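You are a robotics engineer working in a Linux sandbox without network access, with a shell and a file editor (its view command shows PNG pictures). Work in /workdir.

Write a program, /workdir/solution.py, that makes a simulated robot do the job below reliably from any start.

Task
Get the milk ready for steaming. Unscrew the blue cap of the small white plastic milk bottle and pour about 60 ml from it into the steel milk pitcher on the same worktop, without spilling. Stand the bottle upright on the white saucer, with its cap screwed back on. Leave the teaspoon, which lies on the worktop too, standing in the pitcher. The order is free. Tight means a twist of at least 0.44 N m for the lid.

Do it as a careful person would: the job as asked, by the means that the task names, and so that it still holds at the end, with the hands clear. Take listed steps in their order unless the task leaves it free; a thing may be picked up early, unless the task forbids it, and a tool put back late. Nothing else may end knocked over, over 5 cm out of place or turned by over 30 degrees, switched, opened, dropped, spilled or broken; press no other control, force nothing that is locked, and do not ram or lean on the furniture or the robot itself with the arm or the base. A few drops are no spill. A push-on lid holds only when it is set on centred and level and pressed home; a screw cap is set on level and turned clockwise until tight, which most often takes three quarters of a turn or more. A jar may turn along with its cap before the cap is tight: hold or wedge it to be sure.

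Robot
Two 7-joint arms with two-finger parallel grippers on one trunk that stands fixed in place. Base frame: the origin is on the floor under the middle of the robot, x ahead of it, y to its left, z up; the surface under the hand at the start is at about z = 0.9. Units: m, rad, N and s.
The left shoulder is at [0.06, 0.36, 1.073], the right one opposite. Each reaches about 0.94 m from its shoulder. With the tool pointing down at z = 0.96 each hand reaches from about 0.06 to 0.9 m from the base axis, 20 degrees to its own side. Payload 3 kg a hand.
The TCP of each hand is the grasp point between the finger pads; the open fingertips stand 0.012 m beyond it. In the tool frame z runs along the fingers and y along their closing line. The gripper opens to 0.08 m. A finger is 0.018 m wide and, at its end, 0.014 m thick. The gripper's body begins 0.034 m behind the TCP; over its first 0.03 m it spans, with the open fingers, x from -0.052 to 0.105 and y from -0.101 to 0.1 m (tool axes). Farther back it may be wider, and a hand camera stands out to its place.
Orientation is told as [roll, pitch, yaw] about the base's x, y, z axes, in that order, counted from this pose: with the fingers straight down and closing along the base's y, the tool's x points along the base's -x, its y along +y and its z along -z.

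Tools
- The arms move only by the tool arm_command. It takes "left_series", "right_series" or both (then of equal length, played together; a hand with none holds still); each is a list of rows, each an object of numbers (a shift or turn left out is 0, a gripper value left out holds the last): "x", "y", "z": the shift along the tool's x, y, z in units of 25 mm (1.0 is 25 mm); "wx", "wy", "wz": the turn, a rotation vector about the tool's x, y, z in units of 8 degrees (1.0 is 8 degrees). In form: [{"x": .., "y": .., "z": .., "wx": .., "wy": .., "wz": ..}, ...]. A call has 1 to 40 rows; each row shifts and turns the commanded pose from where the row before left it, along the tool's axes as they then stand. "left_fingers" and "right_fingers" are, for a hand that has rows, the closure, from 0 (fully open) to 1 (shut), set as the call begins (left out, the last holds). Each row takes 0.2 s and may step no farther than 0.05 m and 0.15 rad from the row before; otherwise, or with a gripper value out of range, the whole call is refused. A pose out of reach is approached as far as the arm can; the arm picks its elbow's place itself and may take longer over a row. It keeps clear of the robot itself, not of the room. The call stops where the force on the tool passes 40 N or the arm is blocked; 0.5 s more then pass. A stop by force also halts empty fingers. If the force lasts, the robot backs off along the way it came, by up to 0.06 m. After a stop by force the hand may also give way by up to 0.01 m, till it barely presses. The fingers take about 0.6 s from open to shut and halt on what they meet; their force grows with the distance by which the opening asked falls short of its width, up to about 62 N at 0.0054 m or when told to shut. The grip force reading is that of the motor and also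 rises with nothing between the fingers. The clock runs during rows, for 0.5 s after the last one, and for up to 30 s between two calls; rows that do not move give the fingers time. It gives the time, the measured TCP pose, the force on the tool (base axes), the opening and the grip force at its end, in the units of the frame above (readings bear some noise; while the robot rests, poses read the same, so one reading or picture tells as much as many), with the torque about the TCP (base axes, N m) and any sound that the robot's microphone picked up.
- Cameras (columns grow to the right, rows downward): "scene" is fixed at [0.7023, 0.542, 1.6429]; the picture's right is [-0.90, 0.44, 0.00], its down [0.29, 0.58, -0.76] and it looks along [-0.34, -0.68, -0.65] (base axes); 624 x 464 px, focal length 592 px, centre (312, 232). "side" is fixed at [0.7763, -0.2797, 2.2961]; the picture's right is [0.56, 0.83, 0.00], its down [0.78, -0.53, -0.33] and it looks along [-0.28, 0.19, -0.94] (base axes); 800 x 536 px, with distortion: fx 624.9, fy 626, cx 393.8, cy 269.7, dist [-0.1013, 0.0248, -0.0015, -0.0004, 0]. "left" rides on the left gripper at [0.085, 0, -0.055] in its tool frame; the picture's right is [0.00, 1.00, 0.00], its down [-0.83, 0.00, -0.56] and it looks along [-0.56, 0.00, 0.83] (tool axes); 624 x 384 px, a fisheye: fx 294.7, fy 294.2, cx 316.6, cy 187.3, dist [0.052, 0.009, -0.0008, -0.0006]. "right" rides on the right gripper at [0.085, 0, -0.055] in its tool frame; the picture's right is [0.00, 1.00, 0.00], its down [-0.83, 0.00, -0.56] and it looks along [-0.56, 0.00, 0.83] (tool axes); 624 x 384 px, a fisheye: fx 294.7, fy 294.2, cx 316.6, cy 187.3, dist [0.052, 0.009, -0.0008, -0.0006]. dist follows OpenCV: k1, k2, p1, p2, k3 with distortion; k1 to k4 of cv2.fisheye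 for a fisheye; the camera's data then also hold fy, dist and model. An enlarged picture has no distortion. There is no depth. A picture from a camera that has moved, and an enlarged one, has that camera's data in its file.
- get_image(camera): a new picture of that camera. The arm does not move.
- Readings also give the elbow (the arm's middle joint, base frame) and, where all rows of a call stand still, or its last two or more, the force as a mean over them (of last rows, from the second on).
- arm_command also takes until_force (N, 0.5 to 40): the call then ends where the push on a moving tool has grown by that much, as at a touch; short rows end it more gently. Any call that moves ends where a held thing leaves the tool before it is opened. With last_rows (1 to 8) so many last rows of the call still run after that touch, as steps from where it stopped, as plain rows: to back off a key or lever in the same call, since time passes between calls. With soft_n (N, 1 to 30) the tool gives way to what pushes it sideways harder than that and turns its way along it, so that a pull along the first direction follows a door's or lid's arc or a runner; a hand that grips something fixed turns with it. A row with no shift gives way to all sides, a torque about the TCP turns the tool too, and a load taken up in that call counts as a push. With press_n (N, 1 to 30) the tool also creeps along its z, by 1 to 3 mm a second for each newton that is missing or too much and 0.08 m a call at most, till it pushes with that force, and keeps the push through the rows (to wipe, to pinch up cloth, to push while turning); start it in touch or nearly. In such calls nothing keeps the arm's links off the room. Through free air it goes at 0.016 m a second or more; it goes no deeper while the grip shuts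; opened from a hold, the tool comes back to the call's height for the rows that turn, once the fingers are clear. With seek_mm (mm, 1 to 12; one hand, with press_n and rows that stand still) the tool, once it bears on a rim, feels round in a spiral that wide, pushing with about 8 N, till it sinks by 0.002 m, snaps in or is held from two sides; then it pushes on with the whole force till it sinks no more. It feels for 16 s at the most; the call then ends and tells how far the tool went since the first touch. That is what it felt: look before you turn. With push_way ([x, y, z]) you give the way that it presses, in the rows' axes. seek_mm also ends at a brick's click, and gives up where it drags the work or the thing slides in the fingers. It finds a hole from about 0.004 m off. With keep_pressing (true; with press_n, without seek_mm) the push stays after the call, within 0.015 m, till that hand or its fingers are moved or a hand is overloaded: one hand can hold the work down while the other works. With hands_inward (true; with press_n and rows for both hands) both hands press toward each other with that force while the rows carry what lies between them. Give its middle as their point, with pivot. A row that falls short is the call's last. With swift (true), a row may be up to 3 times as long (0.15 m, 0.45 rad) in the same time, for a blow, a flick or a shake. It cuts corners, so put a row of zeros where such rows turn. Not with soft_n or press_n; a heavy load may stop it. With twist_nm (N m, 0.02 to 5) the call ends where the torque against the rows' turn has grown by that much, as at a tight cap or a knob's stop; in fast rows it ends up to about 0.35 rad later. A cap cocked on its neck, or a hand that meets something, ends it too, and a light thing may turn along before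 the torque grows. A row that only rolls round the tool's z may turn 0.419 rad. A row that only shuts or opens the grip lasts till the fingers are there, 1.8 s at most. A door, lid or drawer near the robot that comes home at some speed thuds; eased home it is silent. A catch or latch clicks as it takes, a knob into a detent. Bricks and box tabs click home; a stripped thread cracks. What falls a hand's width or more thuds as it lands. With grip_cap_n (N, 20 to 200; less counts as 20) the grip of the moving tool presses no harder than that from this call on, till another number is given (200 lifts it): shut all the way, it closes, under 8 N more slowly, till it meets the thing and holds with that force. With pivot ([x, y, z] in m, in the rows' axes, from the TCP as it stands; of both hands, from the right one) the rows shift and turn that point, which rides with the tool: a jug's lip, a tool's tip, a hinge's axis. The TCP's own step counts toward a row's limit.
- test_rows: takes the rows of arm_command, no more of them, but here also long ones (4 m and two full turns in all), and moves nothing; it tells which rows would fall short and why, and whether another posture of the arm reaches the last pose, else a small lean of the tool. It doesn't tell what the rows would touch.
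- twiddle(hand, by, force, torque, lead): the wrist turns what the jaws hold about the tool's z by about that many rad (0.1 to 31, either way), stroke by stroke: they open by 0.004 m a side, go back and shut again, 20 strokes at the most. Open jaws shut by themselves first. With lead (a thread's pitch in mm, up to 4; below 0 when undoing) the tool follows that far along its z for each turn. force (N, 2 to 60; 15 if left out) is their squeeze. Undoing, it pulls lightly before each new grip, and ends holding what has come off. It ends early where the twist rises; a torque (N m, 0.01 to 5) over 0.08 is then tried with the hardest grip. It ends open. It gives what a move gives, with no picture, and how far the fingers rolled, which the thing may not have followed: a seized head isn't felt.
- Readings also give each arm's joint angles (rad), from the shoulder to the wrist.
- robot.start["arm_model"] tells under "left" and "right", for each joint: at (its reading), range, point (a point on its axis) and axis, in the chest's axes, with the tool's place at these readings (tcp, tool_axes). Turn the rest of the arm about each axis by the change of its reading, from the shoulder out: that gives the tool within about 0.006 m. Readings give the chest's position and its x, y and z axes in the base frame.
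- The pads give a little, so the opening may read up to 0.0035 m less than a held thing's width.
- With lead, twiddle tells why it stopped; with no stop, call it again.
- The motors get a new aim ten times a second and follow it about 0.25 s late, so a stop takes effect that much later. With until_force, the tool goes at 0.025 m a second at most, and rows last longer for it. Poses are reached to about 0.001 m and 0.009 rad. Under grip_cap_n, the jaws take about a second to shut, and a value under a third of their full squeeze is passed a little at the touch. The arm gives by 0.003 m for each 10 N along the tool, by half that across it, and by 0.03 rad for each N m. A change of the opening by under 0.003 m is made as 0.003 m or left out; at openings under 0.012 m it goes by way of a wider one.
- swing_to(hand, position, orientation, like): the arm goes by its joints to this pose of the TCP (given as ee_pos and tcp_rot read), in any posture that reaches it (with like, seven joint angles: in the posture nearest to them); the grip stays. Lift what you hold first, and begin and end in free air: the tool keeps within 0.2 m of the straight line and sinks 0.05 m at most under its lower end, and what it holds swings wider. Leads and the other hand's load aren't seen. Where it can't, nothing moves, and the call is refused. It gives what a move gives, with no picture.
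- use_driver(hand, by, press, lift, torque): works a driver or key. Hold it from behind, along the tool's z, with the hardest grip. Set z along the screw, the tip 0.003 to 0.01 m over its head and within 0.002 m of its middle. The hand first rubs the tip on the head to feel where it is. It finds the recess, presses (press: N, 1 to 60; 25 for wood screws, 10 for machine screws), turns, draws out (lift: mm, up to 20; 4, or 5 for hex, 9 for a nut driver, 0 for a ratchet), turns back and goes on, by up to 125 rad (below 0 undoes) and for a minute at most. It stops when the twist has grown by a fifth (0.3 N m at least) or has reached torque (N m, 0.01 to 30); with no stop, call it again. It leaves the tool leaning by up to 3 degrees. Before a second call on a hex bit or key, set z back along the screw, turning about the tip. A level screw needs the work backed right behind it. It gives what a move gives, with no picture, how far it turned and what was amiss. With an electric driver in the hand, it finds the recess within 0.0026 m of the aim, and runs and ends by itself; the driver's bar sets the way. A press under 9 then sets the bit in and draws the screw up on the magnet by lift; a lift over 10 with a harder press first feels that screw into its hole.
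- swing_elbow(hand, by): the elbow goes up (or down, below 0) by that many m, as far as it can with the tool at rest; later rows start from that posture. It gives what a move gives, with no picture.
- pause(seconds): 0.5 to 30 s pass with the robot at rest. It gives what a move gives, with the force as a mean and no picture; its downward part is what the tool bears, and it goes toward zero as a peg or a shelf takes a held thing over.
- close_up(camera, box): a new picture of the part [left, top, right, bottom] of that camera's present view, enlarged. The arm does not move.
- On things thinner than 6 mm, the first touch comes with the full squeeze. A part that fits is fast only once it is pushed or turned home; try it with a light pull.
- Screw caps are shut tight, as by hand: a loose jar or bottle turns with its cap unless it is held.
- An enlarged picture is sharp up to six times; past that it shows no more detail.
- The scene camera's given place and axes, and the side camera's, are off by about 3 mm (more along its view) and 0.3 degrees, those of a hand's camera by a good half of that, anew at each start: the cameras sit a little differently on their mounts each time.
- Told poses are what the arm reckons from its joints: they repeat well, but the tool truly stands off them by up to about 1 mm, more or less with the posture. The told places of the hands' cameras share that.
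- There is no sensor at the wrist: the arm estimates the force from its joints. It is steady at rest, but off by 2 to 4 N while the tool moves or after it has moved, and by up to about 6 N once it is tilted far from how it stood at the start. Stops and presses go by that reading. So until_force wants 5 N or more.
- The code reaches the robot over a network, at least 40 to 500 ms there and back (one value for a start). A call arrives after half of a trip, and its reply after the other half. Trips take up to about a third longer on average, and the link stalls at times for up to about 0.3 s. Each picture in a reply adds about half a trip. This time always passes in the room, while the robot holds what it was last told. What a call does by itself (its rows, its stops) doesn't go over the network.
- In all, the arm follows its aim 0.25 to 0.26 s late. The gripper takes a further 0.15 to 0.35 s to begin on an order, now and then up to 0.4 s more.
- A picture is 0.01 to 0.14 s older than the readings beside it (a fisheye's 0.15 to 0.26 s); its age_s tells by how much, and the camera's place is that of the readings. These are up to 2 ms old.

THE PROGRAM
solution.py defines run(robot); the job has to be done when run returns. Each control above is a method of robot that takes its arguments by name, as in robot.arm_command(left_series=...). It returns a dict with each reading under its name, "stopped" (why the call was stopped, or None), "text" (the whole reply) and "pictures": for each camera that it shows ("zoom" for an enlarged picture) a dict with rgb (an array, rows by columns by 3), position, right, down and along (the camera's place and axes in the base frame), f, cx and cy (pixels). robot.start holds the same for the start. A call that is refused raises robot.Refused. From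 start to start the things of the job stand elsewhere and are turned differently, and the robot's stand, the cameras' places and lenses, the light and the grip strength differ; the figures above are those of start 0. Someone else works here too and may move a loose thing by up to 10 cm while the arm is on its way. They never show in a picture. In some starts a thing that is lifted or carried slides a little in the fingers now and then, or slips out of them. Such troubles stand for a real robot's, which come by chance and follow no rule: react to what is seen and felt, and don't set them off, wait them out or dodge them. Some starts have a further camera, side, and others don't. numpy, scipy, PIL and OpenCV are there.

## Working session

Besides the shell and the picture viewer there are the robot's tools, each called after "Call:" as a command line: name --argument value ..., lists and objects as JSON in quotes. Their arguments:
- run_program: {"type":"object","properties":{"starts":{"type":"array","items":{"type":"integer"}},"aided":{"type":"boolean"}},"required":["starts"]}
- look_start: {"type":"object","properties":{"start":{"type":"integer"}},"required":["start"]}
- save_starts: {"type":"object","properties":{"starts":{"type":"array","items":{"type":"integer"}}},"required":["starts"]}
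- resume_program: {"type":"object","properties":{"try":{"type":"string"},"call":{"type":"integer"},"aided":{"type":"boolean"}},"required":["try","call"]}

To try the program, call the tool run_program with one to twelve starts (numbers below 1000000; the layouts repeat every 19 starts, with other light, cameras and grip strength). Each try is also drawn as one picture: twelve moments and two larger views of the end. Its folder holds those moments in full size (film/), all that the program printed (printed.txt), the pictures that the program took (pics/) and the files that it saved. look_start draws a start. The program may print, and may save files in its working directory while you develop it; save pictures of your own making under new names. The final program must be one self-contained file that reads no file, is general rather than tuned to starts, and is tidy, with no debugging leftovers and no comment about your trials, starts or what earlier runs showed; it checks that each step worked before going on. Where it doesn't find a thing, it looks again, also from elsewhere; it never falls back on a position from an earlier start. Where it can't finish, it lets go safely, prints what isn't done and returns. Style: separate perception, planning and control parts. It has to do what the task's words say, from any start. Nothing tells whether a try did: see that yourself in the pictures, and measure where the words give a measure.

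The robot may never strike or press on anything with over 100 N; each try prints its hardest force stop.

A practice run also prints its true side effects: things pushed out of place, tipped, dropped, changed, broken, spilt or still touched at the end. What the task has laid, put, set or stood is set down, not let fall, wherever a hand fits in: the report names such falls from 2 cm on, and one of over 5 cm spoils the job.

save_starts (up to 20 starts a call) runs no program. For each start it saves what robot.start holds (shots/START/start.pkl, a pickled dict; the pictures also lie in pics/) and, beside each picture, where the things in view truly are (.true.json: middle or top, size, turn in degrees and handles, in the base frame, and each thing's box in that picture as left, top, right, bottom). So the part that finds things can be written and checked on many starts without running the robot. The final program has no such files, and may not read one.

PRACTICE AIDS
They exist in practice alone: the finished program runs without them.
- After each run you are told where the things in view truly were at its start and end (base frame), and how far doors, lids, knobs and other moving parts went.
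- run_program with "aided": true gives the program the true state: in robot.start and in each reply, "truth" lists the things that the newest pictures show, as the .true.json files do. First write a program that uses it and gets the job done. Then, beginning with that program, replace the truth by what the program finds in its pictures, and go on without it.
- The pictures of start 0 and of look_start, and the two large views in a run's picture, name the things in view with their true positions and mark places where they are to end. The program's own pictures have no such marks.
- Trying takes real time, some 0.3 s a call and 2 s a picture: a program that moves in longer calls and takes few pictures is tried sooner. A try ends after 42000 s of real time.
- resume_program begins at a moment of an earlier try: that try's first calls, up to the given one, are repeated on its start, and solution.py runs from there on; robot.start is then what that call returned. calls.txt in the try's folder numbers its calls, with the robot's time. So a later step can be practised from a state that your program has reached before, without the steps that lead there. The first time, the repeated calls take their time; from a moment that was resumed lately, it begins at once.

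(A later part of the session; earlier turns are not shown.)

```bash
cd /workdir/dev; cat s_b.py s_c.py
```

```text
# ===================================================================================== perception

def blur(image, sigma):
    return cv2.GaussianBlur(image, (0, 0), sigma)


class View:
    """A picture with its camera's place and lens. `trim` corrects the camera's mounting."""

    def __init__(self, picture, camera, trim):
        self.picture, self.camera = picture, camera
        self.mount(trim)
        rgb = picture['rgb'].astype(np.float32)
        self.grey = np.log(rgb.mean(2) + 10)
        self.blue = (rgb[..., 2] - rgb[..., 0]) / (rgb[..., 2] + rgb[..., 0] + 20)
        self.free = np.zeros(self.grey.shape, np.uint8)
        self.free[2:-2, 2:-2] = 1

    def mount(self, trim):
        axes = np.array([self.picture[key] for key in ('right', 'down', 'along')], float).T
        self.position = np.asarray(self.picture['position'], float) + axes @ trim[:3]
        self.axes = axes @ turn(trim[3:], 1.0)

    def hide(self, balls):
        """Leaves out the parts of the picture that these balls (x, y, z, radius) cover."""
        for ball in balls:
            way = ball[:3] - self.position
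            reach = np.linalg.norm(way)
            if reach > 1.1 * ball[3] and way @ self.axes[:, 2] > ball[3] * (self.picture.get('model') != 'fisheye'):
                across = unit(np.cross(way, self.axes[:, 2] + 0.01 * self.axes[:, 0]))
                circle = level(np.arange(0, 2 * np.pi, 0.3))[:, :2] @ [across, np.cross(way / reach, across)]
                edge = self.project(ball[:3] + circle * ball[3] / np.sqrt(1 - (ball[3] / reach) ** 2))
                cv2.fillPoly(self.free, [np.clip(edge, -1e4, 1e4).astype(np.int32)], 0)
        return self

    def project(self, points):
        lens = self.picture
        x, y, z = np.moveaxis((points - self.position) @ self.axes, -1, 0)
        if lens.get('model') == 'fisheye':
            radius = np.hypot(x, y)
            angle = np.arctan2(radius, z)
            scale = angle * np.polyval([*lens['dist'][::-1], 1.0], angle ** 2) / np.maximum(radius, 1e-9)
        else:
            scale = 1 / np.maximum(z, 1e-6)
        return np.stack([lens['cx'] + lens['f'] * x * scale,
                         lens['cy'] + lens.get('fy', lens['f']) * y * scale], -1)

    def sample(self, image, points):
        """The image's values at a 2-D array of points, and which of these are in sight."""
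        pixels = np.clip(self.project(points), -1e4, 1e4).astype(np.float32)
        values = cv2.remap(image, pixels, None, cv2.INTER_LINEAR, borderMode=cv2.BORDER_REPLICATE)
        return values, cv2.remap(self.free, pixels, None, cv2.INTER_NEAREST) > 0

    def pixel_size(self, point):
        return np.linalg.norm(point - self.position) / self.picture['f']


class Grid:
    """A horizontal raster with rows along x and columns along y."""

    def __init__(self, low, high, step):
        self.low, self.step = np.array(low[:2], float), step
        self.xy = np.stack(np.meshgrid(*[np.arange(a, b, step) for a, b in zip(low[:2], high)],
                                       indexing='ij'), -1)
        self.shape = self.xy.shape[:2]

    def points(self, z):
        return np.dstack([self.xy, np.full(self.shape, z)])

    def cells(self, points):
        index = np.rint((points[..., :2] - self.low) / self.step).astype(int)
        return tuple(np.moveaxis(np.clip(index, 0, np.array(self.shape) - 1), -1, 0))


WORKTOP = Grid((0.2, -0.7), (1.1, 0.6), 0.0015)


def grain(view):
    """The worktop's speckle as this view would show it from straight above, at unit contrast."""
    flat, inside = view.sample(view.grey, WORKTOP.points(TABLE))
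    band = blur(flat, 1.2) - blur(flat, 4)
    return band / np.sqrt(blur(band * band, 4) + 1e-4) * cv2.erode(inside.astype(np.uint8), np.ones((7, 7)))


def match_grain(first, second, half=14, reach=7):
    """Pairs of raster cells at which two grain images show the same patch."""
    pairs = []
    edge = half + reach
    for row, col in itertools.product(*[range(edge, size - edge, 3 * half) for size in first.shape]):
        patch = first[row - half:row + half + 1, col - half:col + half + 1]
        window = second[row - edge:row + edge + 1, col - edge:col + edge + 1]
        if not (patch.all() and window.all()):
            continue
        score = cv2.matchTemplate(window, patch, cv2.TM_CCOEFF_NORMED)
        i, j = np.unravel_index(score.argmax(), score.shape)
        if score[i, j] > 0.6 and 0 < i < 2 * reach and 0 < j < 2 * reach:
            shift = [i + vertex(*score[i - 1:i + 2, j]), j + vertex(*score[i, j - 1:j + 2])]
            pairs.append([(row, col), np.add((row, col), shift) - reach])
    return np.reshape(pairs, (-1, 2, 2))


def vertex(before, peak, after):
    """Where, from -0.5 to 0.5, the parabola through three samples peaks."""
    return np.clip(0.5 * (after - before) / np.maximum(2 * peak - before - after, 1e-9), -0.5, 0.5)


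def calibrate(views):
    """The mounting error of each hand camera, from patches of the worktop seen in several views."""
    grains = [grain(view) for view in views]
    owners, spots = [], []
    for i, j in itertools.combinations(range(len(views)), 2):
        pairs = match_grain(grains[i], grains[j])
        owners += [(i, j)] * len(pairs)
        spots += list(WORKTOP.low + pairs * WORKTOP.step)
    if len(spots) < 50:
        return {hand: np.zeros(6) for hand in HANDS}
    owners = np.array(owners)
    spots = np.dstack([spots, np.full(owners.shape, TABLE)])
    spread = np.r_[np.tile([0.002] * 3 + [0.003] * 3, 2), np.tile([0.0003] * 3 + [0.0005] * 3, len(views))]
    rays = spots - np.array([view.position for view in views])[owners]

    def misfit(scaled):
        errors = (scaled * spread).reshape(-1, 6)
        origins, turns = [], []
        for view, own in zip(views, errors[2:]):
            trim = errors[HANDS.index(view.camera)] + own
            origins.append(view.position + view.axes @ trim[:3])
            turns.append(view.axes @ trim[3:])
        origin, ray = np.array(origins)[owners], rays + np.cross(np.array(turns)[owners], rays)
        hit = origin[..., :2] + ray[..., :2] * (TABLE - origin[..., 2:]) / ray[..., 2:]
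        gap = (hit[:, 0] - hit[:, 1]).ravel() / 0.0005
        return np.r_[gap / (1 + gap ** 2) ** 0.25, scaled]

    errors = least_squares(misfit, np.zeros(len(spread))).x * spread
    return dict(zip(HANDS, errors[:12].reshape(2, 6)))


def disc(radius):
    size = 2 * int(radius / WORKTOP.step) + 1
    return cv2.getStructuringElement(cv2.MORPH_ELLIPSE, (size, size))


def bare_worktop(views):
    """The cells of the worktop at which two views from well apart show the same speckle."""
    grains = [grain(view) for view in views]
    power = [blur(image * image, 6) + 0.1 for image in grains]
    agreement = np.zeros(WORKTOP.shape, np.float32)
    for i, j in itertools.combinations(range(len(views)), 2):
        if np.linalg.norm(views[i].position - views[j].position) > 0.1:
            agreement = np.maximum(agreement, blur(grains[i] * grains[j], 6) / np.sqrt(power[i] * power[j]))
    return agreement > 0.55


def worktop_span(bare):
    """The x of the worktop's front and back edge."""
    central = np.abs(WORKTOP.xy[0, :, 1]) < 0.25
    breaks = np.flatnonzero(np.r_[True, bare[1:-1, central].mean(1) < 0.4, True])
    longest = np.diff(breaks).argmax()
    return WORKTOP.xy[breaks[longest:longest + 2], 0, 0]


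def map_worktop(bare, places):
    """Two maps of distances, the given places left aside: to anything that isn't bare worktop, and
    to the clutter at its sides."""
    taken = cv2.morphologyEx(1 - bare.astype(np.uint8), cv2.MORPH_CLOSE, disc(0.018))
    taken = cv2.morphologyEx(taken, cv2.MORPH_OPEN, disc(0.013))
    for place in places:
        taken[np.linalg.norm(WORKTOP.xy - place[:2], axis=-1) < 0.07] = 0
    front, back = worktop_span(bare)
    x = WORKTOP.xy[..., 0]
    taken[x < front] = 1
    _, labels = cv2.connectedComponents(taken * ((x > front + 0.025) & (x < back - 0.025)))
    clutter = np.isin(labels, labels[:, [0, -1]]) & (labels > 0)
    return [cv2.distanceTransform(1 - mask.astype(np.uint8), cv2.DIST_L2, 5) * WORKTOP.step
            for mask in (taken, clutter)]
CAP_RADIUS, CAP_HEIGHT, CAP_TOP = 0.021, 0.016, 0.156
BOTTLE_RADIUS, BOTTLE_HEIGHT, LIP_RADIUS = 0.036, 0.153, 0.018
BOTTLE_PROFILE = ([0, 0.1, 0.112, 0.123, 0.133, 0.139, 0.14, BOTTLE_HEIGHT],
                  [BOTTLE_RADIUS, BOTTLE_RADIUS, 0.033, 0.027, CAP_RADIUS, CAP_RADIUS, LIP_RADIUS, LIP_RADIUS])
SPOON_TIP = np.array([0.07, 0, 0.0105])
RIM_RADIUS, RIM_HEIGHT = 0.031, 0.097
SAUCER_RADIUS, SAUCER_HEIGHT = 0.06, 0.017
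ROUND_TOPS = {'bottle': (CAP_RADIUS, CAP_TOP), 'pitcher': (RIM_RADIUS, RIM_HEIGHT),
              'saucer': (SAUCER_RADIUS, SAUCER_HEIGHT), 'cap': (CAP_RADIUS, CAP_HEIGHT)}


def ring(radius, z, angles=np.linspace(-np.pi, np.pi, 90, endpoint=False)):
    return level(angles) * np.reshape(radius, (-1, 1)) + z * Z


def rim(start, end, count):
    """A stretch of the pitcher's rim; the spout is at angle 0."""
    angles = np.linspace(start, end, count)
    return ring(np.interp(np.degrees(np.abs(wrap(angles))), [0, 5, 10, 15, 20, 25, 32],
                          [0.0388, 0.0382, 0.0366, 0.0346, 0.033, 0.032, 0.0309]), RIM_HEIGHT, angles)


def spoon_height(along):
    """How high a lying spoon is, so far from its middle toward the bowl."""
    return np.interp(along, [-0.07, -0.055, -0.04, 0.018, 0.07], [0.002, 0.002, 0.0035, 0.013, 0.0105])


def spoon_half_width(along):
    return np.maximum(np.interp(along, [-0.06, -0.03, 0.018], [0.0042, 0.0037, 0.0018]),
                      0.0141 * np.sqrt(np.clip(1 - ((along - 0.0487) / 0.0217) ** 2, 0, 1)))


def bottle_half_width(along):
    """The radius of the closed bottle, so far from its middle toward the cap."""
    return np.maximum(np.interp(along + CAP_TOP / 2, *BOTTLE_PROFILE), CAP_RADIUS)


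def flanks(half_width, height, *stretches):
    """Both sides of each stretch of a long thing that lies along x."""
    return [[np.stack([along, side * half_width(along), height(along)], -1) for side in (1, -1)]
            for along in (np.linspace(*stretch, 22) for stretch in stretches)]


# The edges that each thing shows, in its own frame, grouped in parts that must all be seen.
OUTLINES = {
    'bottle': [[ring(CAP_RADIUS - 0.0003, CAP_TOP - 0.0003)]],
    'saucer': [[ring(SAUCER_RADIUS, SAUCER_HEIGHT)]],
    'pitcher': [[rim(0.5, 2 * np.pi - 0.5, 90)], [rim(-0.5, 0.5, 30)]],
    'spoon': flanks(spoon_half_width, spoon_height, (-0.066, -0.026), (-0.024, 0.018), (0.029, 0.069)),
    'lying bottle': flanks(bottle_half_width, lambda along: np.full_like(along, BOTTLE_RADIUS),
                           (-0.07, 0.02), (0.026, 0.052), (0.058, 0.076)),
    'cap': [[ring(CAP_RADIUS - 0.0003, CAP_HEIGHT - 0.0003)]],
}


def edge_field(image, sigma):
    """Edge directions as doubled angles, of length near 1 where an edge outdoes the usual texture."""
    down, across = np.gradient(blur(image, sigma))
    power = down ** 2 + across ** 2
    usual = np.median(np.r_[power[power > 1e-9], 1e-9])
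    field = np.dstack([across ** 2 - down ** 2, 2 * across * down]) / (power + 4 * usual)[..., None]
    return field.astype(np.float32)


def fine_detail(view):
    """Contrast finer than the worktop's speckle, as polished steel shows it."""
    power = blur((blur(view.grey, 0.7) - blur(view.grey, 1.6)) ** 2, 1.5)
    return np.log1p(power / (np.median(power) + 1e-9))


def colour_fit(name, view):
    """From 0 to 1 for each pixel: how well its colour suits the thing's top."""
    if name in ('bottle', 'cap'):
        return np.clip(view.blue / 0.2, 0, 1)
    if name == 'saucer':
        return np.clip((view.grey - np.float32(np.percentile(view.grey, 20))) / 0.6, 0, 1)
    return np.ones_like(view.grey)


def mosaic(views, plane, feature, sharpness):
    """The mean of a feature over the views that see each point, the closest views counting most."""
    total, weights = 0, 1e-3
    for view in views:
        reach = np.linalg.norm(plane - view.position, axis=-1)
        seen = view.sample(view.grey, plane)[1]
        weight = (seen * (0.001 * view.picture['f'] / reach) ** sharpness)[..., None]
        total, weights = total + np.atleast_3d(feature(view)) * weight, weights + weight
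    return (total / weights).astype(np.float32)


def round_top_score(name, views, grid):
    radius, height = ROUND_TOPS[name]
    plane = grid.points(TABLE + height)
    field = mosaic(views, plane, lambda view: edge_field(view.sample(view.grey, plane)[0], 0.7), 2)
    colour = mosaic(views, plane, lambda view: view.sample(colour_fit(name, view), plane)[0], 2)
    cells = np.arange(-int(radius / grid.step) - 4, int(radius / grid.step) + 5)
    offset = cells[None] + 1j * cells[:, None]
    band = np.exp(-0.5 * (np.abs(offset) - radius / grid.step) ** 2)
    kernel = band / band.sum() * np.exp(2j * np.angle(offset))
    edges = cv2.filter2D(field[..., 0], -1, kernel.real) + cv2.filter2D(field[..., 1], -1, kernel.imag)
    return edges * blur(colour, 0.4 * radius / grid.step) ** 2, np.zeros(grid.shape)


def mean_over(mask, image):
    return cv2.filter2D(image, -1, mask / mask.sum())


def spoon_fit(detail, along, across):
    """A spoon is a shiny bowl and a shiny handle with plain worktop around them."""
    outside = np.maximum(np.abs(across) - spoon_half_width(along), np.abs(along) - 0.07)
    bowl, handle, around = [mean_over(mask, detail[..., 0]) for mask in (
        (outside < 0) & (along > 0.028), (outside < 0.001) & (along < 0.028), (outside > 0.008) & (outside < 0.018))]
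    return np.minimum(bowl - around, 2 * (handle - around))


def lying_bottle_fit(colours, along, across):
    """A lying bottle is a blue cap on a white body with darker worktop around them."""
    outside = np.maximum(np.abs(across) - bottle_half_width(along), np.abs(along) - CAP_TOP / 2)
    cap, around = (outside < 0) & (along > 0.056), (outside > 0.002) & (outside < 0.01) & (along > 0)
    blue, white = colours[..., 0], colours[..., 1]
    return (mean_over(cap, blue) * (1 - mean_over((outside > 0.002) & (outside < 0.008) & (along > 0.056), blue))
            * (mean_over((outside < 0) & (along < 0.055), white) - 0.5 * mean_over(around, white)))


def long_thing_score(name, views, grid):
    """For each cell, how well a long thing fits there when turned best, and that turn."""
    height, feature, fit = {
        'spoon': (0.008, fine_detail, spoon_fit),
        'lying bottle': (BOTTLE_RADIUS, lambda view: np.dstack([colour_fit('cap', view), colour_fit('saucer', view)]),
                         lying_bottle_fit)}[name]
    plane = grid.points(TABLE + height)
    image = mosaic(views, plane, lambda view: view.sample(feature(view), plane)[0], 4)
    y, x = np.meshgrid(*[np.arange(-0.09, 0.0901, grid.step)] * 2)
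    yaws = np.arange(-np.pi, np.pi, np.pi / 36)
    scores = [fit(image, x * np.cos(yaw) + y * np.sin(yaw), y * np.cos(yaw) - x * np.sin(yaw)) for yaw in yaws]
    return np.max(scores, 0), yaws[np.argmax(scores, 0)]


def search(name, views, low, high, count=4):
    """The likeliest places (x, y, z, yaw) of a thing on the worktop between two corners."""
    grid = Grid(np.subtract(low[:2], 0.09), np.add(high[:2], 0.09), 0.00125 if name in ROUND_TOPS else 0.002)
    score, yaws = (round_top_score if name in ROUND_TOPS else long_thing_score)(name, views, grid)
    score[((grid.xy < low[:2]) | (grid.xy > high[:2])).any(-1)] = -1
    places = []
    for _ in range(count):
        cell = np.unravel_index(score.argmax(), score.shape)
        places.append(np.r_[grid.xy[cell], TABLE, yaws[cell]])
        score[np.linalg.norm(grid.xy - grid.xy[cell], axis=-1) < 0.04] = -1
    return places


def outline_score(view, parts):
    """A function that tells, for many poses of an outline, how well the picture's edges run along it."""
    field = edge_field(view.grey, 0.8)

    def score(turns, origins, tolerance):
        soft = blur(field, max(tolerance / view.pixel_size(origins[0] + turns[0] @ parts[0][0][0]), 0.8))
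        scores = []
        for lines in parts:
            points = np.concatenate(lines) @ turns.transpose(0, 2, 1) + origins[:, None]
            tangents = np.concatenate([np.gradient(line, axis=0) for line in lines]) @ turns.transpose(0, 2, 1)
            way = view.project(points + 0.1 * tangents) - view.project(points)
            doubled = 2 * np.arctan2(way[..., 1], way[..., 0])
            edges, inside = view.sample(soft, points)
            along = -(edges[..., 0] * np.cos(doubled) + edges[..., 1] * np.sin(doubled))
            scores.append((along * inside).sum(1) / np.maximum(inside.sum(1), 0.5 * inside.shape[1]))
        return 0.5 * (np.mean(scores, 0) + np.min(scores, 0))

    return score


def border_score(view, borders, facing):
    """A function that tells, for many poses of a round thing, how well its borders show in a picture."""

    def score(turns, origins, tolerance):
        pixel = view.pixel_size(origins[0])
        width, total = max(tolerance, 1.2 * pixel), 0
        for image, radius, z, middle, half, (out, up) in borders:
            angles = facing + np.radians(np.linspace(middle - half, middle + half, 40))
            soft = blur(view.blue / 0.15 if image == 'blue' else view.grey / 0.3, 0.7 * width / pixel)
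            sides = [ring(radius + step * out, z + step * up, angles) @ turns.transpose(0, 2, 1) + origins[:, None]
                     for step in (-width, width)]
            total += np.tanh(view.sample(soft, sides[0])[0] - view.sample(soft, sides[1])[0]).mean(1)
        return total / len(borders)

    return score


def best_pose(score, axes, origin, moves, reaches, steps=(0.001, 0.0004, 0.00016)):
    """The best pose, and its score, within so many steps along each of the moves (shift and turn)."""
    for step in steps:
        twists = step * np.array(list(itertools.product(*[range(-n, n + 1) for n in reaches]))) @ moves
        turns = Rotation.from_rotvec(twists[:, 3:]).as_matrix() @ axes
        best = score(turns, origin + twists[:, :3], 0.6 * step).argmax()
        axes, origin, reaches = turns[best], origin + twists[best, :3], np.minimum(reaches, 3)
    return axes, origin, score(axes[None], origin[None], 0)[0]


def refine(name, view, place):
    """The place near this one at which a thing's outline fits a close view, and how well (0 to 1)."""
    parts, long, moves = OUTLINES[name], name not in ROUND_TOPS, np.diag([1, 1, 0, 0, 0, 20])[[0, 1, 5]]
    score = outline_score(view, parts[:1] if name == 'pitcher' else parts)
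    axes, origin, fit = max((best_pose(score, turn(Z, place[3] + flip), place[:3], moves, [7, 7, 5 * long])
                             for flip in (0, np.pi)[:1 + long]), key=lambda found: found[2])
    if name == 'pitcher':
        axes, origin, fit = best_pose(outline_score(view, parts), axes, origin, moves[2:], [157], [0.001])
    colour, seen = view.sample(colour_fit(name, view), origin + parts[0][0][None] * [0.8, 0.8, 1])
    return np.r_[origin, bearing(axes[:, 0])], fit * (colour * seen).sum() / max(seen.sum(), 1)


# Arcs at which a round thing's picture changes: the picture (blue or grey), radius, height over the
# thing's top, middle and half-width in degrees from the camera's side, and the way (out, up) it fades.
CAP_TOP_BORDERS = [('blue', 0.0205, 0, 180, 70, (1, 0)), ('grey', 0.0205, 0, 0, 60, (1, 0))]
BORDERS = {
    'cap': CAP_TOP_BORDERS + [('blue', CAP_RADIUS, -CAP_HEIGHT, 0, 60, (0, -1))],
    'bottle': CAP_TOP_BORDERS + [('blue', CAP_RADIUS, -0.0203, 0, 60, (0, -1))],
    'body': [('grey', 0.0164, 0, 0, 90, (-1, 0)), ('grey', 0.0164, 0, 180, 90, (-1, 0)),
             ('blue', 0.018, -0.014, 0, 65, (-1, 0)), ('blue', 0.0205, -0.0185, 0, 80, (1, 0))],
}


def cap_shows(view, lip):
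    """Whether the bottle's mouth is covered by the blue cap."""
    return np.median(view.sample(view.blue, lip + ring(0.008, 0)[None])[0]) > 0.12


def locate_held(name, view, axes, origin, hinge):
    """The pose near this one of a round thing that may have slid and swung about the fingers' closing line."""
    if name == 'body' and cap_shows(view, origin):
        axes, top, fit = locate_held('bottle', view, axes, origin, hinge)
        return axes, top - (CAP_TOP - BOTTLE_HEIGHT) * axes[:, 2], fit
    sight = unit(origin - view.position)
    across = unit(np.cross(sight, hinge))
    depth = 25 * np.linalg.norm(origin - view.position)
    moves = np.vstack([np.c_[[across, np.cross(sight, across), depth * sight], np.zeros((3, 3))],
                       np.r_[0, 0, 0, 40 * hinge]])
    score = border_score(view, BORDERS[name], bearing(-sight @ axes))
    axes, origin, _ = best_pose(score, axes, origin, moves, [12, 12, 4, 0], [0.001])
    return best_pose(score, axes, origin, moves, [3, 3, 2, 4], [0.001, 0.0004, 0.00016, 0.00006])


def handle_contrast(view, pitcher):
    """How clearly a spoon's handle crosses the plain milk, in a view from over the pitcher."""
    grid = Grid(pitcher[:2] - 0.04, pitcher[:2] + 0.04, 0.0005)
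    grey = view.sample(view.grey, grid.points(TABLE + RIM_HEIGHT))[0]
    inner = np.linalg.norm(grid.xy - pitcher[:2], axis=-1) < 0.017
    across, along = np.meshgrid(*[np.arange(-0.012, 0.0121, grid.step)] * 2)
    best = 0
    for yaw in np.arange(0, np.pi, np.pi / 24):
        u, v = along * np.cos(yaw) + across * np.sin(yaw), across * np.cos(yaw) - along * np.sin(yaw)
        bands = [(np.abs(u) < 0.008) & (np.abs(v - offset) < 0.001) for offset in (-0.005, 0, 0.005)]
        left, middle, right = [cv2.filter2D(grey, -1, band / band.sum()) for band in bands]
        ridge = np.maximum(np.minimum(left, right) - middle, middle - np.maximum(left, right))
        best = max(best, ridge[inner].max())
    return best


def wall_radius(height):
    """The pitcher's inner radius at this height over the worktop."""
    return np.interp(height, [0.02, 0.042, 0.052, 0.062, 0.082, RIM_HEIGHT],
                     [0.041, 0.0384, 0.0368, 0.0349, 0.031, 0.0304])


def milk_below(height):
    """The ml that the pitcher holds up to this height, give or take a constant."""
    heights = np.linspace(0, height, 200)
    return np.mean(np.pi * wall_radius(heights) ** 2) * height * 1e6


def milk_level(view, pitcher, low, high):
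    """The height, between two bounds, of the line where the milk meets the pitcher's far wall."""
    heights = np.arange(low - 0.002, high + 0.002, 0.0001)
    angles = bearing(pitcher[:3] - view.position) + np.radians(np.linspace(-60, 60, 120))
    wall = pitcher[:3] + level(angles) * wall_radius(heights)[:, None, None] + heights[:, None, None] * Z
    grey, seen = view.sample(view.grey, wall)
    sight = view.position - wall
    crossing = wall + sight * (pitcher[2] + RIM_HEIGHT - wall[..., 2:]) / sight[..., 2:]
    seen &= np.linalg.norm((crossing - pitcher[:3])[..., :2], axis=-1) < RIM_RADIUS - 0.003
    slope = np.gradient(cv2.GaussianBlur(grey, (0, 0), sigmaX=3, sigmaY=3), axis=0)
    score = ((np.tanh(np.abs(slope) / 0.015) * seen).sum(1) / np.maximum(seen.sum(1), 30))[20:-20]
    return heights[20 + score.argmax()], score.max()
```

```bash
cd /workdir/dev; cat wrap.py build.sh mock.py lg.sh sv.py; ls /workdir /workdir/tries 2>/dev/null | head -60
```

```text
# ---------------------------------------------------------------- dev only
import pickle, traceback, time, sys
np.set_printoptions(precision=4, suppress=True, linewidth=220)
LOG = open('log.txt', 'w')
def log(*a): print(*a, file=LOG, flush=True)
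TRUTH = {}
class Proxy:
    def __init__(s, r): s.r = r; s.start = r.start; s.Refused = r.Refused; s.n = 0; s.last = r.start; s.shown = {}; s.note(r.start)
    def note(s, o):
        for t in o.get('truth') or []:
            TRUTH[t['name']] = t
            if t['name'] in ('milk bottle', 'lid', 'teaspoon', 'milk pitcher', 'saucer'):
                k = (t['centre'], t['yaw'], t['tilt'])
                if s.shown.get(t['name']) != k: s.shown[t['name']] = k; log('      T', t['name'], *k)
    def __getattr__(s, name):
        def f(**kw):
            s.n += 1
            fr = [x.name for x in traceback.extract_stack() if x.name in vars(Job)]
            short = {k: (len(v) if k.endswith('series') else np.round(v, 3).tolist() if isinstance(v, float) else v) for k, v in kw.items()}
            try: o = getattr(s.r, name)(**kw)
            except Exception as e: log(s.n, name, short, 'REFUSED', e); raise
            if name == 'test_rows':
                if 'short' in o['text']: log(s.n, 'test', o['text'][:200])
                return o
            if 'left_ee_pos' in o: s.last = o
            l = s.last
            hs = [h for h in HANDS if h + '_series' in kw or kw.get('hand') == h]
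            log(s.n, f"t={l['clock']:.1f}", '/'.join(fr[-2:]), name, str(short).replace("'", '').replace('_series', ''), *[f"| {h[0]} {l[h+'_ee_pos']} {l[h+'_tcp_rot']} F{l[h+'_contact_force']} g{l[h+'_finger_gap']} {l[h+'_gripper_force']} el{np.round(l[h+'_elbow'],2).tolist()}" for h in hs], '| STOP ' + str(o['stopped']) if o.get('stopped') else '')
            if name == 'twiddle' or o.get('stopped') or 'sound' in o['text']: log('   ', {k: v for k, v in o.items() if k not in ('text', 'pictures', 'truth', 'clock', 'stopped') and not any(w in k for w in ('chest', 'joint', 'elbow', 'left_', 'right_'))}, [l[h + '_ft_torque'] for h in hs])
            s.note(o)
            return o
        return f
_seen = Body.seen
def seen(self, picture, hand):
    v = _seen(self, picture, hand); v.n = self.robot.n
    pickle.dump(dict(pic=picture, hand=hand, trim=self.trim[hand], free=np.packbits(v.free), pose={h: self.pose(h) for h in HANDS}, gap={h: self.gap(h) for h in HANDS}, truth={k: t for k, t in TRUTH.items() if k in ('milk bottle', 'lid', 'teaspoon', 'milk pitcher', 'saucer')}, clock=self.readings['clock'], state=self.state(), where=[x.name for x in traceback.extract_stack() if x.name in vars(Job)], places=dict(JOB[0].places), job={k: (set(v) if isinstance(v, set) else list(v) if isinstance(v, list) else v) for k, v in vars(JOB[0]).items() if k in ('in_doubt', 'levels', 'cap_is_tight', 'spoon_grip')}, hold={h: k and (k.name, k.axes, k.origin) for h, k in self.hold.items()}), open(f'v{v.n:03d}.pkl', 'wb'))
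    return v
Body.seen = seen
JOB = []
_init = Job.__init__
def init(self, robot): _init(self, robot); JOB.append(self)
Job.__init__ = init
_refine = refine
def refine(name, view, place):
    p, f = _refine(name, view, place)
    if JOB[0].planner.room: log('   refine', name, p, round(f, 2))
    return p, f
_held = locate_held
def locate_held(name, view, axes, origin, hinge):
    a, o, f = _held(name, view, axes, origin, hinge)
    log('   held', name, 'shift', ((o - origin) * 1e3).round(1), 'swing', round(np.degrees(Rotation.from_matrix(a @ axes.T).as_rotvec() @ hinge), 1), 'at', o, 'fit', round(f, 2)); return a, o, f
_ml = milk_level
def milk_level(*a):
    h, sc = _ml(*a); b = JOB[0].body; log('   level', round(h * 1e3, 1), 'ml', round(milk_below(h), 1), 'score', round(sc, 2), 'tilt', round(np.degrees(np.arccos(b.hold['right'].place(b.pose('right'))[0][2, 2])), 1), 't', b.readings['clock']); return h, sc
_hc = handle_contrast
def handle_contrast(*a):
    c = _hc(*a); log('   contrast', c); return c
_trouble = Trouble.__init__
def trouble(self, *a): _trouble(self, *a); log('   TROUBLE', *a)
Trouble.__init__ = trouble
_choose = Job.choose
def choose(self, *a, **k):
    t = time.time(); o = _choose(self, *a, **k)
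    log('   choose', o and (o.hand, o.poses[-1], float(round(o.cost, 2)), len(o.poses)), round(time.time() - t, 1), 's'); return o
Job.choose = choose
_survey = Job.survey
def survey(self, *a):
    _survey(self, *a); log('   survey', self.places, {h: t * 1e3 for h, t in self.body.trim.items()})
    r = self.planner.room; pickle.dump(dict(places=dict(r.places), bare=r.bare, open=r.open_space, trim=self.body.trim, start={k: v for k, v in self.body.robot.start.items() if k != 'pictures'}), open('room.pkl', 'wb'))
Job.survey = survey
def resumed(robot, name, call):
    import glob
    P = Proxy(robot); P.n = call; R = pickle.load(open(f'/workdir/runs/{name}/room.pkl', 'rb'))
    st = P.start; P.start = R['start']; job = Job(P); P.start = st; b = job.body; b.readings = st; b.trim = R['trim']
    f = [f for f in sorted(glob.glob(f'/workdir/runs/{name}/v*.pkl')) if int(f[-7:-4]) <= call][-1]; d = pickle.load(open(f, 'rb'))
    vars(job).update(d.get('job', {})); job.places.update(d['places']); job.planner.room = Room(job.places, R['bare'], R['open'])
    for h in HANDS:
        b.heading[h] = d['pose'][h][3]
        if d['hold'][h] and b.gap(h) < 0.075:
            p = d['pose'][h]; n, a, o = d['hold'][h]; b.hold[h] = Hold(n, p, axes_of(p) @ a, to_base(p, o))
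    pickle.dump(R, open('room.pkl', 'wb'))
    return job
_run = run
def run(robot):
    try: _run(Proxy(robot))
    except Exception: log(traceback.format_exc()); print(traceback.format_exc()[-300:])
#!/bin/bash
# build.sh [extra dev files...]  (no args = final, clean)
cd /workdir/dev; cat s_?.py "$@" > ../solution.py; python3 -c "import ast;ast.parse(open('/workdir/solution.py').read())"; wc -l ../solution.py
# kinematic dry run of the whole job: python3 mock.py layout [slip spec]
import pickle,sys,glob,traceback,time,os
for f in 'abcdef': exec(open(f'/workdir/dev/s_{f}.py').read())
import warnings; warnings.simplefilter('ignore')
np.set_printoptions(precision=3,suppress=True,linewidth=200)
ROOMS={}
for f in sorted(glob.glob('/workdir/runs/*/room.pkl')):
    if f.split('/')[3][:3] in('008','009','014','016'): ROOMS[int(f.split('start')[1].split('/')[0])%19]=f
def where(): return [x.name for x in traceback.extract_stack() if x.name in vars(Job)]
class Mock:
    class Refused(Exception): pass
    def __init__(s,R,verbose=False,slips=(),seed=0):
        s.start=R['start']; s.arms={h:Arm(s.start,h) for h in HANDS}; s.q={h:np.array(s.start[h+'_joint angles']) for h in HANDS}
        s.P={h:(np.array(s.start[h+'_ee_pos']),Rotation.from_euler('xyz',s.start[h+'_tcp_rot']).as_matrix()@DOWN) for h in HANDS}
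        s.g=dict.fromkeys(HANDS,.08); s.t=0; s.true=dict(R['places']); s.R=R; s.worst={}; s.v=verbose; s.slips=list(slips); s.rng=np.random.default_rng(seed); s.carried={}; s.expo={}
    def read(s,stopped=None,text=''):
        o={'stopped':stopped,'text':text,'clock':s.t}
        for h in HANDS:
            o[h+'_ee_pos']=s.P[h][0].copy(); o[h+'_tcp_rot']=Rotation.from_matrix(s.P[h][1]@DOWN).as_euler('xyz'); o[h+'_finger_gap']=s.g[h]; o[h+'_joint angles']=s.q[h].copy()
        return o
    def step(s,P,r):
        g=lambda *k:np.array([r.get(x,0) for x in k]); return P[0]+P[1]@g('x','y','z')*.025,P[1]@turn(g('wx','wy','wz'),np.radians(8))
    def note(s,k,v):
        w='/'.join(where()[-3:])
        if v<s.worst.get(k,(9,))[0]: s.worst[k]=(round(float(v),3),w)
    def check(s,h):
        b=s.job.body; w=where()
        if 'survey' in w: return
        B={}
        for k in HANDS:
            p=pose_of(*s.P[k],0); B[k]=(balls_at(p,np.vstack([HAND_BALLS,finger_balls(s.g[k])])),balls_at(p,b.load(k)),s.arms[k].forearm(s.q[k]))
        room=Room({k:v for k,v in s.job.places.items() if k not in s.job.in_doubt or k=='pitcher'},s.R['bare'],s.R['open'])
        if w[-1] in('go','travel','hand_back','hand_over','raise_fallen_bottle') and not(w[-1]=='raise_fallen_bottle' and not b.hold[h]):
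            s.note('things',room.clearance(np.vstack(B[h]),['saucer']+['spoon']*bool(b.holds(h)!='bottle')))
        s.note('crowd',-room.crowding(np.vstack(B[h])))
        s.note('table',(np.vstack([B[h][0][:-8],B[h][2]])@[0,0,1,-1]).min()-TABLE)
        o=other(h); s.note('forearm',min(least_gap(B[h][2],np.vstack(B[o])),least_gap(B[o][2],np.vstack(B[h]))))
        if not set(w)&{'hand_over','hand_back','grip_top','screw_cap_on','unscrew'} or w[-1]=='travel' and 'grip_top' not in w and b.holds('left')!='bottle': s.note('hands',least_gap(np.vstack(B[h][:2]),np.vstack(B[o][:2])))
        a=s.arms[h]; s.note('joint',min((s.q[h]-a.low).min(),(a.high-s.q[h]).min())); s.note('sag',-a.elbow_sag(s.q[h]))
    def arm_command(s,**k):
        hs=[h for h in HANDS if h+'_series' in k]; b=s.job.body
        for h in hs:
            if h+'_fingers' in k: s.g[h]=.08*(1-k[h+'_fingers'])
            assert 1<=len(k[h+'_series'])<=40
        C={h:s.P[h] for h in hs}
        for i in range(len(k[hs[0]+'_series'])):
            s.t+=.2
            for h in hs:
                r=k[h+'_series'][i]; n=s.step(C[h],r); d=np.linalg.norm(n[0]-C[h][0])
                if d>.05 or np.linalg.norm([r.get(x,0) for x in('wx','wy','wz')])*np.radians(8)>.15: raise s.Refused('step')
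                C[h]=n; q=s.arms[h].inverse(pose_of(*n,0),s.q[h])
                if q is not None: s.q[h]=q; s.P[h]=n
                else: s.note('unreach',-1)
                s.check(h); name=b.holds(h)
                if name in('bottle','spoon','cap') and not (name=='bottle' and b.hold[other(h)]):
                    s.carried[name]=s.carried.get(name,0)+d; hgt=n[0][2]-RESTING.get(name,.9135)
                    e=s.expo.setdefault(name,[0,0]); e[int(hgt>.05)]+=d
                    if s.slips and s.slips[0][0]==name and s.carried[name]>s.slips[0][1]:
                        _,_,as_=s.slips.pop(0); s.g[h]=0; o=b.hold[h].place(pose_of(*n,0))[1]
                        s.true.pop(name,None); room=Room(dict(s.true),0,0)
                        for k_ in range(999):
                            p=np.r_[o[:2]+s.rng.normal(0,(.005 if as_=='bottle' else .04)+k_*.001,2),TABLE,s.rng.uniform(-3,3)*(as_ in('spoon','lying bottle'))]
                            if room.clearance(np.array([[c[0],c[1],TABLE,c[2]] for c in cylinders_of(as_,p)]))>0 and s.R['bare'][WORKTOP.cells(p)]>.04: break
                        s.true[as_]=p; print('  SLIP',as_,p,'gap',round(room.clearance(np.array([[c[0],c[1],TABLE,c[2]] for c in cylinders_of(as_,p)])),3),'from',round(hgt,2))
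                        return s.read('the held thing left the tool')
        s.t+=1.0
        if s.v>1: print(f'   {s.t:.0f}','/'.join(where()[-2:]),*[(h[0],pose_of(*s.P[h],b.heading[h])) for h in hs])
        return s.read()
    def test_rows(s,**k):
        h=[h for h in HANDS if h+'_series' in k][0]; P=s.P[h]; q=s.q[h]; ps=[pose_of(*P,0)]
        if len(k[h+'_series'])>40: raise s.Refused('long')
        for r in k[h+'_series']: P=s.step(P,r); ps.append(pose_of(*P,ps[-1][3]))
        return {'text':'' if s.arms[h].trace(q,densely(ps)) else 'would fall short'}
    def twiddle(s,hand,by,**k):
        s.t+=20; s.g[hand]=.041; o=s.read(text='come off' if by<0 else 'rose to the torque'); o['fingers rolled']=6; return o
    def pause(s,seconds): s.t+=seconds; return s.read()
    def swing_elbow(s,hand,by): s.note('swing',-by); return s.read()
def patch(M):
    def survey(self):
        M.job=self; self.body.move_both(SURVEY[0])
        for st in SURVEY[1:]: self.body.move_both(st)
        self.places.update(M.true); self.planner.room=Room(self.places,M.R['bare'],M.R['open'])
    def spot(self,name,hand,near):
        M.t+=3
        if name in M.true and apart(M.true[name],near)<.14: self.places[name]=M.true[name]; self.in_doubt.discard(name); return True
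        return False
    def touch(self,hand,goal,force,stride=.002):
        w=where()[-1]; st=self.pose(hand); L=np.linalg.norm((goal-st)[:3])
        short={'put_down':.012,'lift_spoon':.005,'screw_cap_on':.008 if force<7 else .014,'stand_spoon':.012*(force<6)}.get(w,0)
        self.play({hand:list(np.linspace(st,st+(goal-st)*(1-short/L),steps_between(st,goal,stride,.05)+1)[1:])}); return bool(short)
    def take(self,hand,hold):
        M.g[hand]=np.mean(GRIPS[hold.name][:2]); self.body.call('pause',seconds=3); self.body.hold[hand]=hold; M.true.pop(hold.name,None); M.true.pop('lying bottle',None)
    def put_down(self,option):
        n=self.body.holds(option.hand); _pd(self,option); M.true[n]=self.places[n]
    def gauge(self,wide):
        self.body.call('pause',seconds=1); t=np.degrees(np.arccos(self.body.hold['right'].place(self.body.pose('right'))[0][2,2]))
        M.ml=max(getattr(M,'ml',0),(t-50)*3); self.in_doubt.discard('pitcher'); return M.ml
    Job.survey=survey; Job.spot=spot; Job.measure=lambda s,h,e:True; Body.touch=touch; Job.take=take; Job.put_down=put_down; Job.gauge=gauge
    Body.look=lambda s,h:0; Body.zoom=lambda *a:1
    globals().update(handle_contrast=lambda *a:1,cap_shows=lambda *a:'cap' not in M.true)
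    def choose(self,*a,**k):
        t=time.time(); o=_ch(self,*a,**k); M.t+=time.time()-t; M.note('think',t-time.time())
        if o and where()[-1]!='go': M.note('cost',-o.cost)
        if M.v: print('  ','/'.join(where()[-3:-1]),o and (o.hand,round(o.cost,1),o.poses[-1] if where()[-2]!='go' else [p[:3] for p in o.poses]),round(time.time()-t,1))
        return o
    Job.choose=choose
_pd,_ch=Job.put_down,Job.choose
def dry(k,v=0,slips=(),seed=0):
    R=pickle.load(open(ROOMS[k],'rb')); M=Mock(R,v,slips,seed); patch(M); run(M)
    print(k,f't={M.t:.0f}',{k:np.round(e,2).tolist() for k,e in M.expo.items()}); print('    ',{k:w for k,w in M.worst.items() if w[0]<dict(things=.012,crowd=-4,table=.004,forearm=.06,hands=-.007,joint=.12,sag=-9,swing=-9,think=-6,cost=-9).get(k,0)},flush=True)
if __name__=='__main__':
    for k in eval(sys.argv[1]): dry(k,int(sys.argv[2]) if len(sys.argv)>2 else 0,eval(sys.argv[3]) if len(sys.argv)>3 else (),k)
#!/bin/bash
# lg.sh run from to
awk -v a=$2 -v b=$3 '/^[0-9]+ /{n=$1} n>=a&&n<=b' /workdir/runs/$1/log.txt | grep -v "get_image\|close_up\|{'stopped in" | sed -E 's/arm_command //; s/ el\[[^]]*\]//; s/grip_cap_n/cap/; s/np.float64//; s/array//g; s/; the commanded.*//; s/stopped in row/row/; s/the force on the tool changed by as much as was asked/touch/' | cut -c1-${4:-210}
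# sv.py run_dir cols scale n n n ... -> out/a.png montage of saved views
import sys,pickle,numpy as np,cv2
def L(f): return pickle.load(open(f,'rb'))
cols,sc=int(sys.argv[1]),float(sys.argv[2]); ims=[]
for a in sys.argv[3:]:
    d,ns=a.split(':')
    for n in ns.split(','):
        v=L(f'/workdir/runs/{d}/v{int(n):03d}.pkl'); im=v['pic']['rgb'].copy()
        h=int(384*sc); im=cv2.resize(im,(int(im.shape[1]*h/im.shape[0]),h),interpolation=cv2.INTER_AREA)
        c=np.zeros((h,int(624*sc),3),np.uint8); c[:,:min(im.shape[1],c.shape[1])]=im[:,:c.shape[1]]
        cv2.putText(c,f"{d[-7:]}:{n}{v['hand'][0]}",(3,14),0,0.45,(255,0,0),1); ims.append(c)
while len(ims)%cols: ims.append(ims[0]*0)
cv2.imwrite('/workdir/dev/out/a.png',np.vstack([np.hstack(ims[i:i+cols]) for i in range(0,len(ims),cols)])[...,::-1])
/workdir:
dev
pics
runs
shots
solution.py
start0
```

```bash
cd /workdir/dev; ls ../runs | tail -15; grep -n "STOP\|TROUBLE" ../runs/017_start56/log.txt | cut -c1-330 | tail -22; ls ../runs/017_start56 | head -20; cat ../runs/017_start56/printed.txt
```

```text
016_start54
016_start55
016_start56
017_start38
017_start39
017_start40
017_start41
017_start46
017_start49
017_start52
017_start54
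017_start56
017_start57
017_start58
017_start66
71:48 t=120.1 take_cap/unscrew twiddle {hand: left, by: -12.0, force: 45, torque: 2.0, lead: -3} | l [0.5188, 0.0475, 1.2506] [0.001, -0.014, 1.054] F[0.1, -0.5, -1.4] g0.0402 39.9 el[0.13, 0.31, 1.39] | STOP it has come off its thread and is still held
201:112 t=199.1 close_bottle/screw_cap_on arm_command {until_force: 6.0, left: 12} | l [0.5198, 0.0432, 1.2422] [0.004, -0.005, 0.005] F[0.0, 0.2, 0.9] g0.0402 39.8 el[0.13, 0.31, 1.39] | STOP stopped in row 12 (left hand): the force on the tool changed by as much as was asked; the commanded pose now lies on the row's line, as f
205:113 t=228.3 close_bottle/screw_cap_on twiddle {hand: left, by: 14.0, force: 30, torque: 0.65, lead: 3} | l [0.5196, 0.0443, 1.2399] [0.009, 0.003, -0.889] F[-0.3, 0.4, -0.1] g0.0615 0.1 el[0.13, 0.31, 1.39] | STOP the twist at the wrist rose to the torque asked for
213:117 t=234.0 close_bottle/screw_cap_on arm_command {until_force: 8.0, left: 8} | l [0.5198, 0.0445, 1.2422] [0.009, 0.004, -0.887] F[-0.3, 0.1, -2.4] g0.0403 39.7 el[0.13, 0.31, 1.39] | STOP stopped in row 5 (left hand): the force on the tool changed by as much as was asked; the commanded pose now lies on the row's line, as f
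239:129 t=259.4 put_aside/put_down arm_command {until_force: 7.0, left: 11} | l [0.62, -0.1204, 1.0555] [0.007, -0.051, -0.71] F[0.5, -0.7, -1.8] g0.0403 40.5 el[0.27, 0.22, 1.28] | STOP stopped in row 7 (left hand): the force on the tool changed by as much as was asked; the commanded pose now lies on the row's line, as far alon
290:157 t=299.0 stand_bottle/put_down arm_command {until_force: 7.0, right: 10} | r [0.6795, -0.3214, 1.0647] [0.0, -0.017, 0.07] F[-3.5, -0.5, -1.2] g0.0407 39.4 el[0.21, -0.36, 1.36] | STOP stopped in row 5 (right hand): the force on the tool changed by as much as was asked; the commanded pose now lies on the row's line, as fa
316:175 t=331.3 fetch_spoon/lift_spoon arm_command {until_force: 5.0, right: 16} | r [0.5026, 0.1796, 0.9199] [-0.004, 0.505, -2.539] F[-2.3, 1.5, 3.4] g0.0216 0.0 el[0.22, -0.21, 1.31] | STOP stopped in row 16 (right hand): the arm was blocked (forearm on something outside); the commanded pose is now the measured one
320:177 t=333.7 lift_spoon/take arm_command {right: 9, right_fingers: 1.0, grip_cap_n: 60} | r [0.5026, 0.1791, 0.92] [-0.004, 0.505, -2.539] F[-1.1, 0.1, 4.4] g0.005 0.1 el[0.22, -0.21, 1.31] | STOP stopped in row 1 (right hand): the force on the tool passed its limit at 40 N (the readings are from after the stop); the commande
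339:   TROUBLE the pitcher is not where it was
375:   TROUBLE the pitcher is not where it was
411:   TROUBLE the pitcher is not where it was
448:   TROUBLE the pitcher is not where it was
485:   TROUBLE the pitcher is not where it was
522:   TROUBLE the pitcher is not where it was
559:   TROUBLE the pitcher is not where it was
567:357 t=616.9 put_aside/put_down arm_command {until_force: 7.0, right: 11} | r [0.5696, -0.0379, 0.9146] [0.002, 0.491, 0.07] F[-2.2, -1.4, 1.4] g0.005 0.1 el[0.26, -0.2, 1.28] | STOP stopped in row 8 (right hand): the force on the tool changed by as much as was asked; the commanded pose now lies on the row's line, as far alon
calls.txt
film
film.png
log.txt
pics
printed.txt
room.pkl
solution.py
v003.pkl
v004.pkl
v005.pkl
v006.pkl
v008.pkl
v009.pkl
v011.pkl
v012.pkl
v013.pkl
v014.pkl
v016.pkl
v017.pkl
Trouble: the pitcher is not where it was
Trouble: the pitcher is not where it was
Trouble: the pitcher is not where it was
Trouble: the pitcher is not where it was
Trouble: the pitcher is not where it was
Trouble: the pitcher is not where it was
Trouble: the pitcher is not where it was
Not done: standing the spoon in the pitcher
```

```bash
cd /workdir/dev; for d in ../runs/017_*; do echo $d $(grep " level" $d/log.txt | awk 'NR==1{a=$4; l=$2} {b=$4; if(m==""||$6<m)m=$6} END{print "start", l, "poured", b-a, "minscore", m, "n", NR}'); done
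```

```text
../runs/017_start38 start 49.1 poured 62.6 minscore 0.68 n 17
../runs/017_start39 start 48.3 poured 56.7 minscore 0.55 n 18
../runs/017_start40 start 48.7 poured 64 minscore 0.53 n 15
../runs/017_start41 start 48.2 poured 59.5 minscore 0.53 n 16
../runs/017_start46 start 48.4 poured 55.9 minscore 0.43 n 10
../runs/017_start49 start 48.6 poured 56.9 minscore 0.65 n 14
../runs/017_start52 start 48.8 poured 59 minscore 0.46 n 19
../runs/017_start54 start 48.6 poured 58.8 minscore 0.58 n 11
../runs/017_start56 start 48.0 poured 59.1 minscore 0.72 n 16
../runs/017_start57 start 49.0 poured 59.4 minscore 0.59 n 12
../runs/017_start58 start 48.2 poured 58 minscore 0.57 n 11
../runs/017_start66 start 48.2 poured 57.2 minscore 0.67 n 13
```

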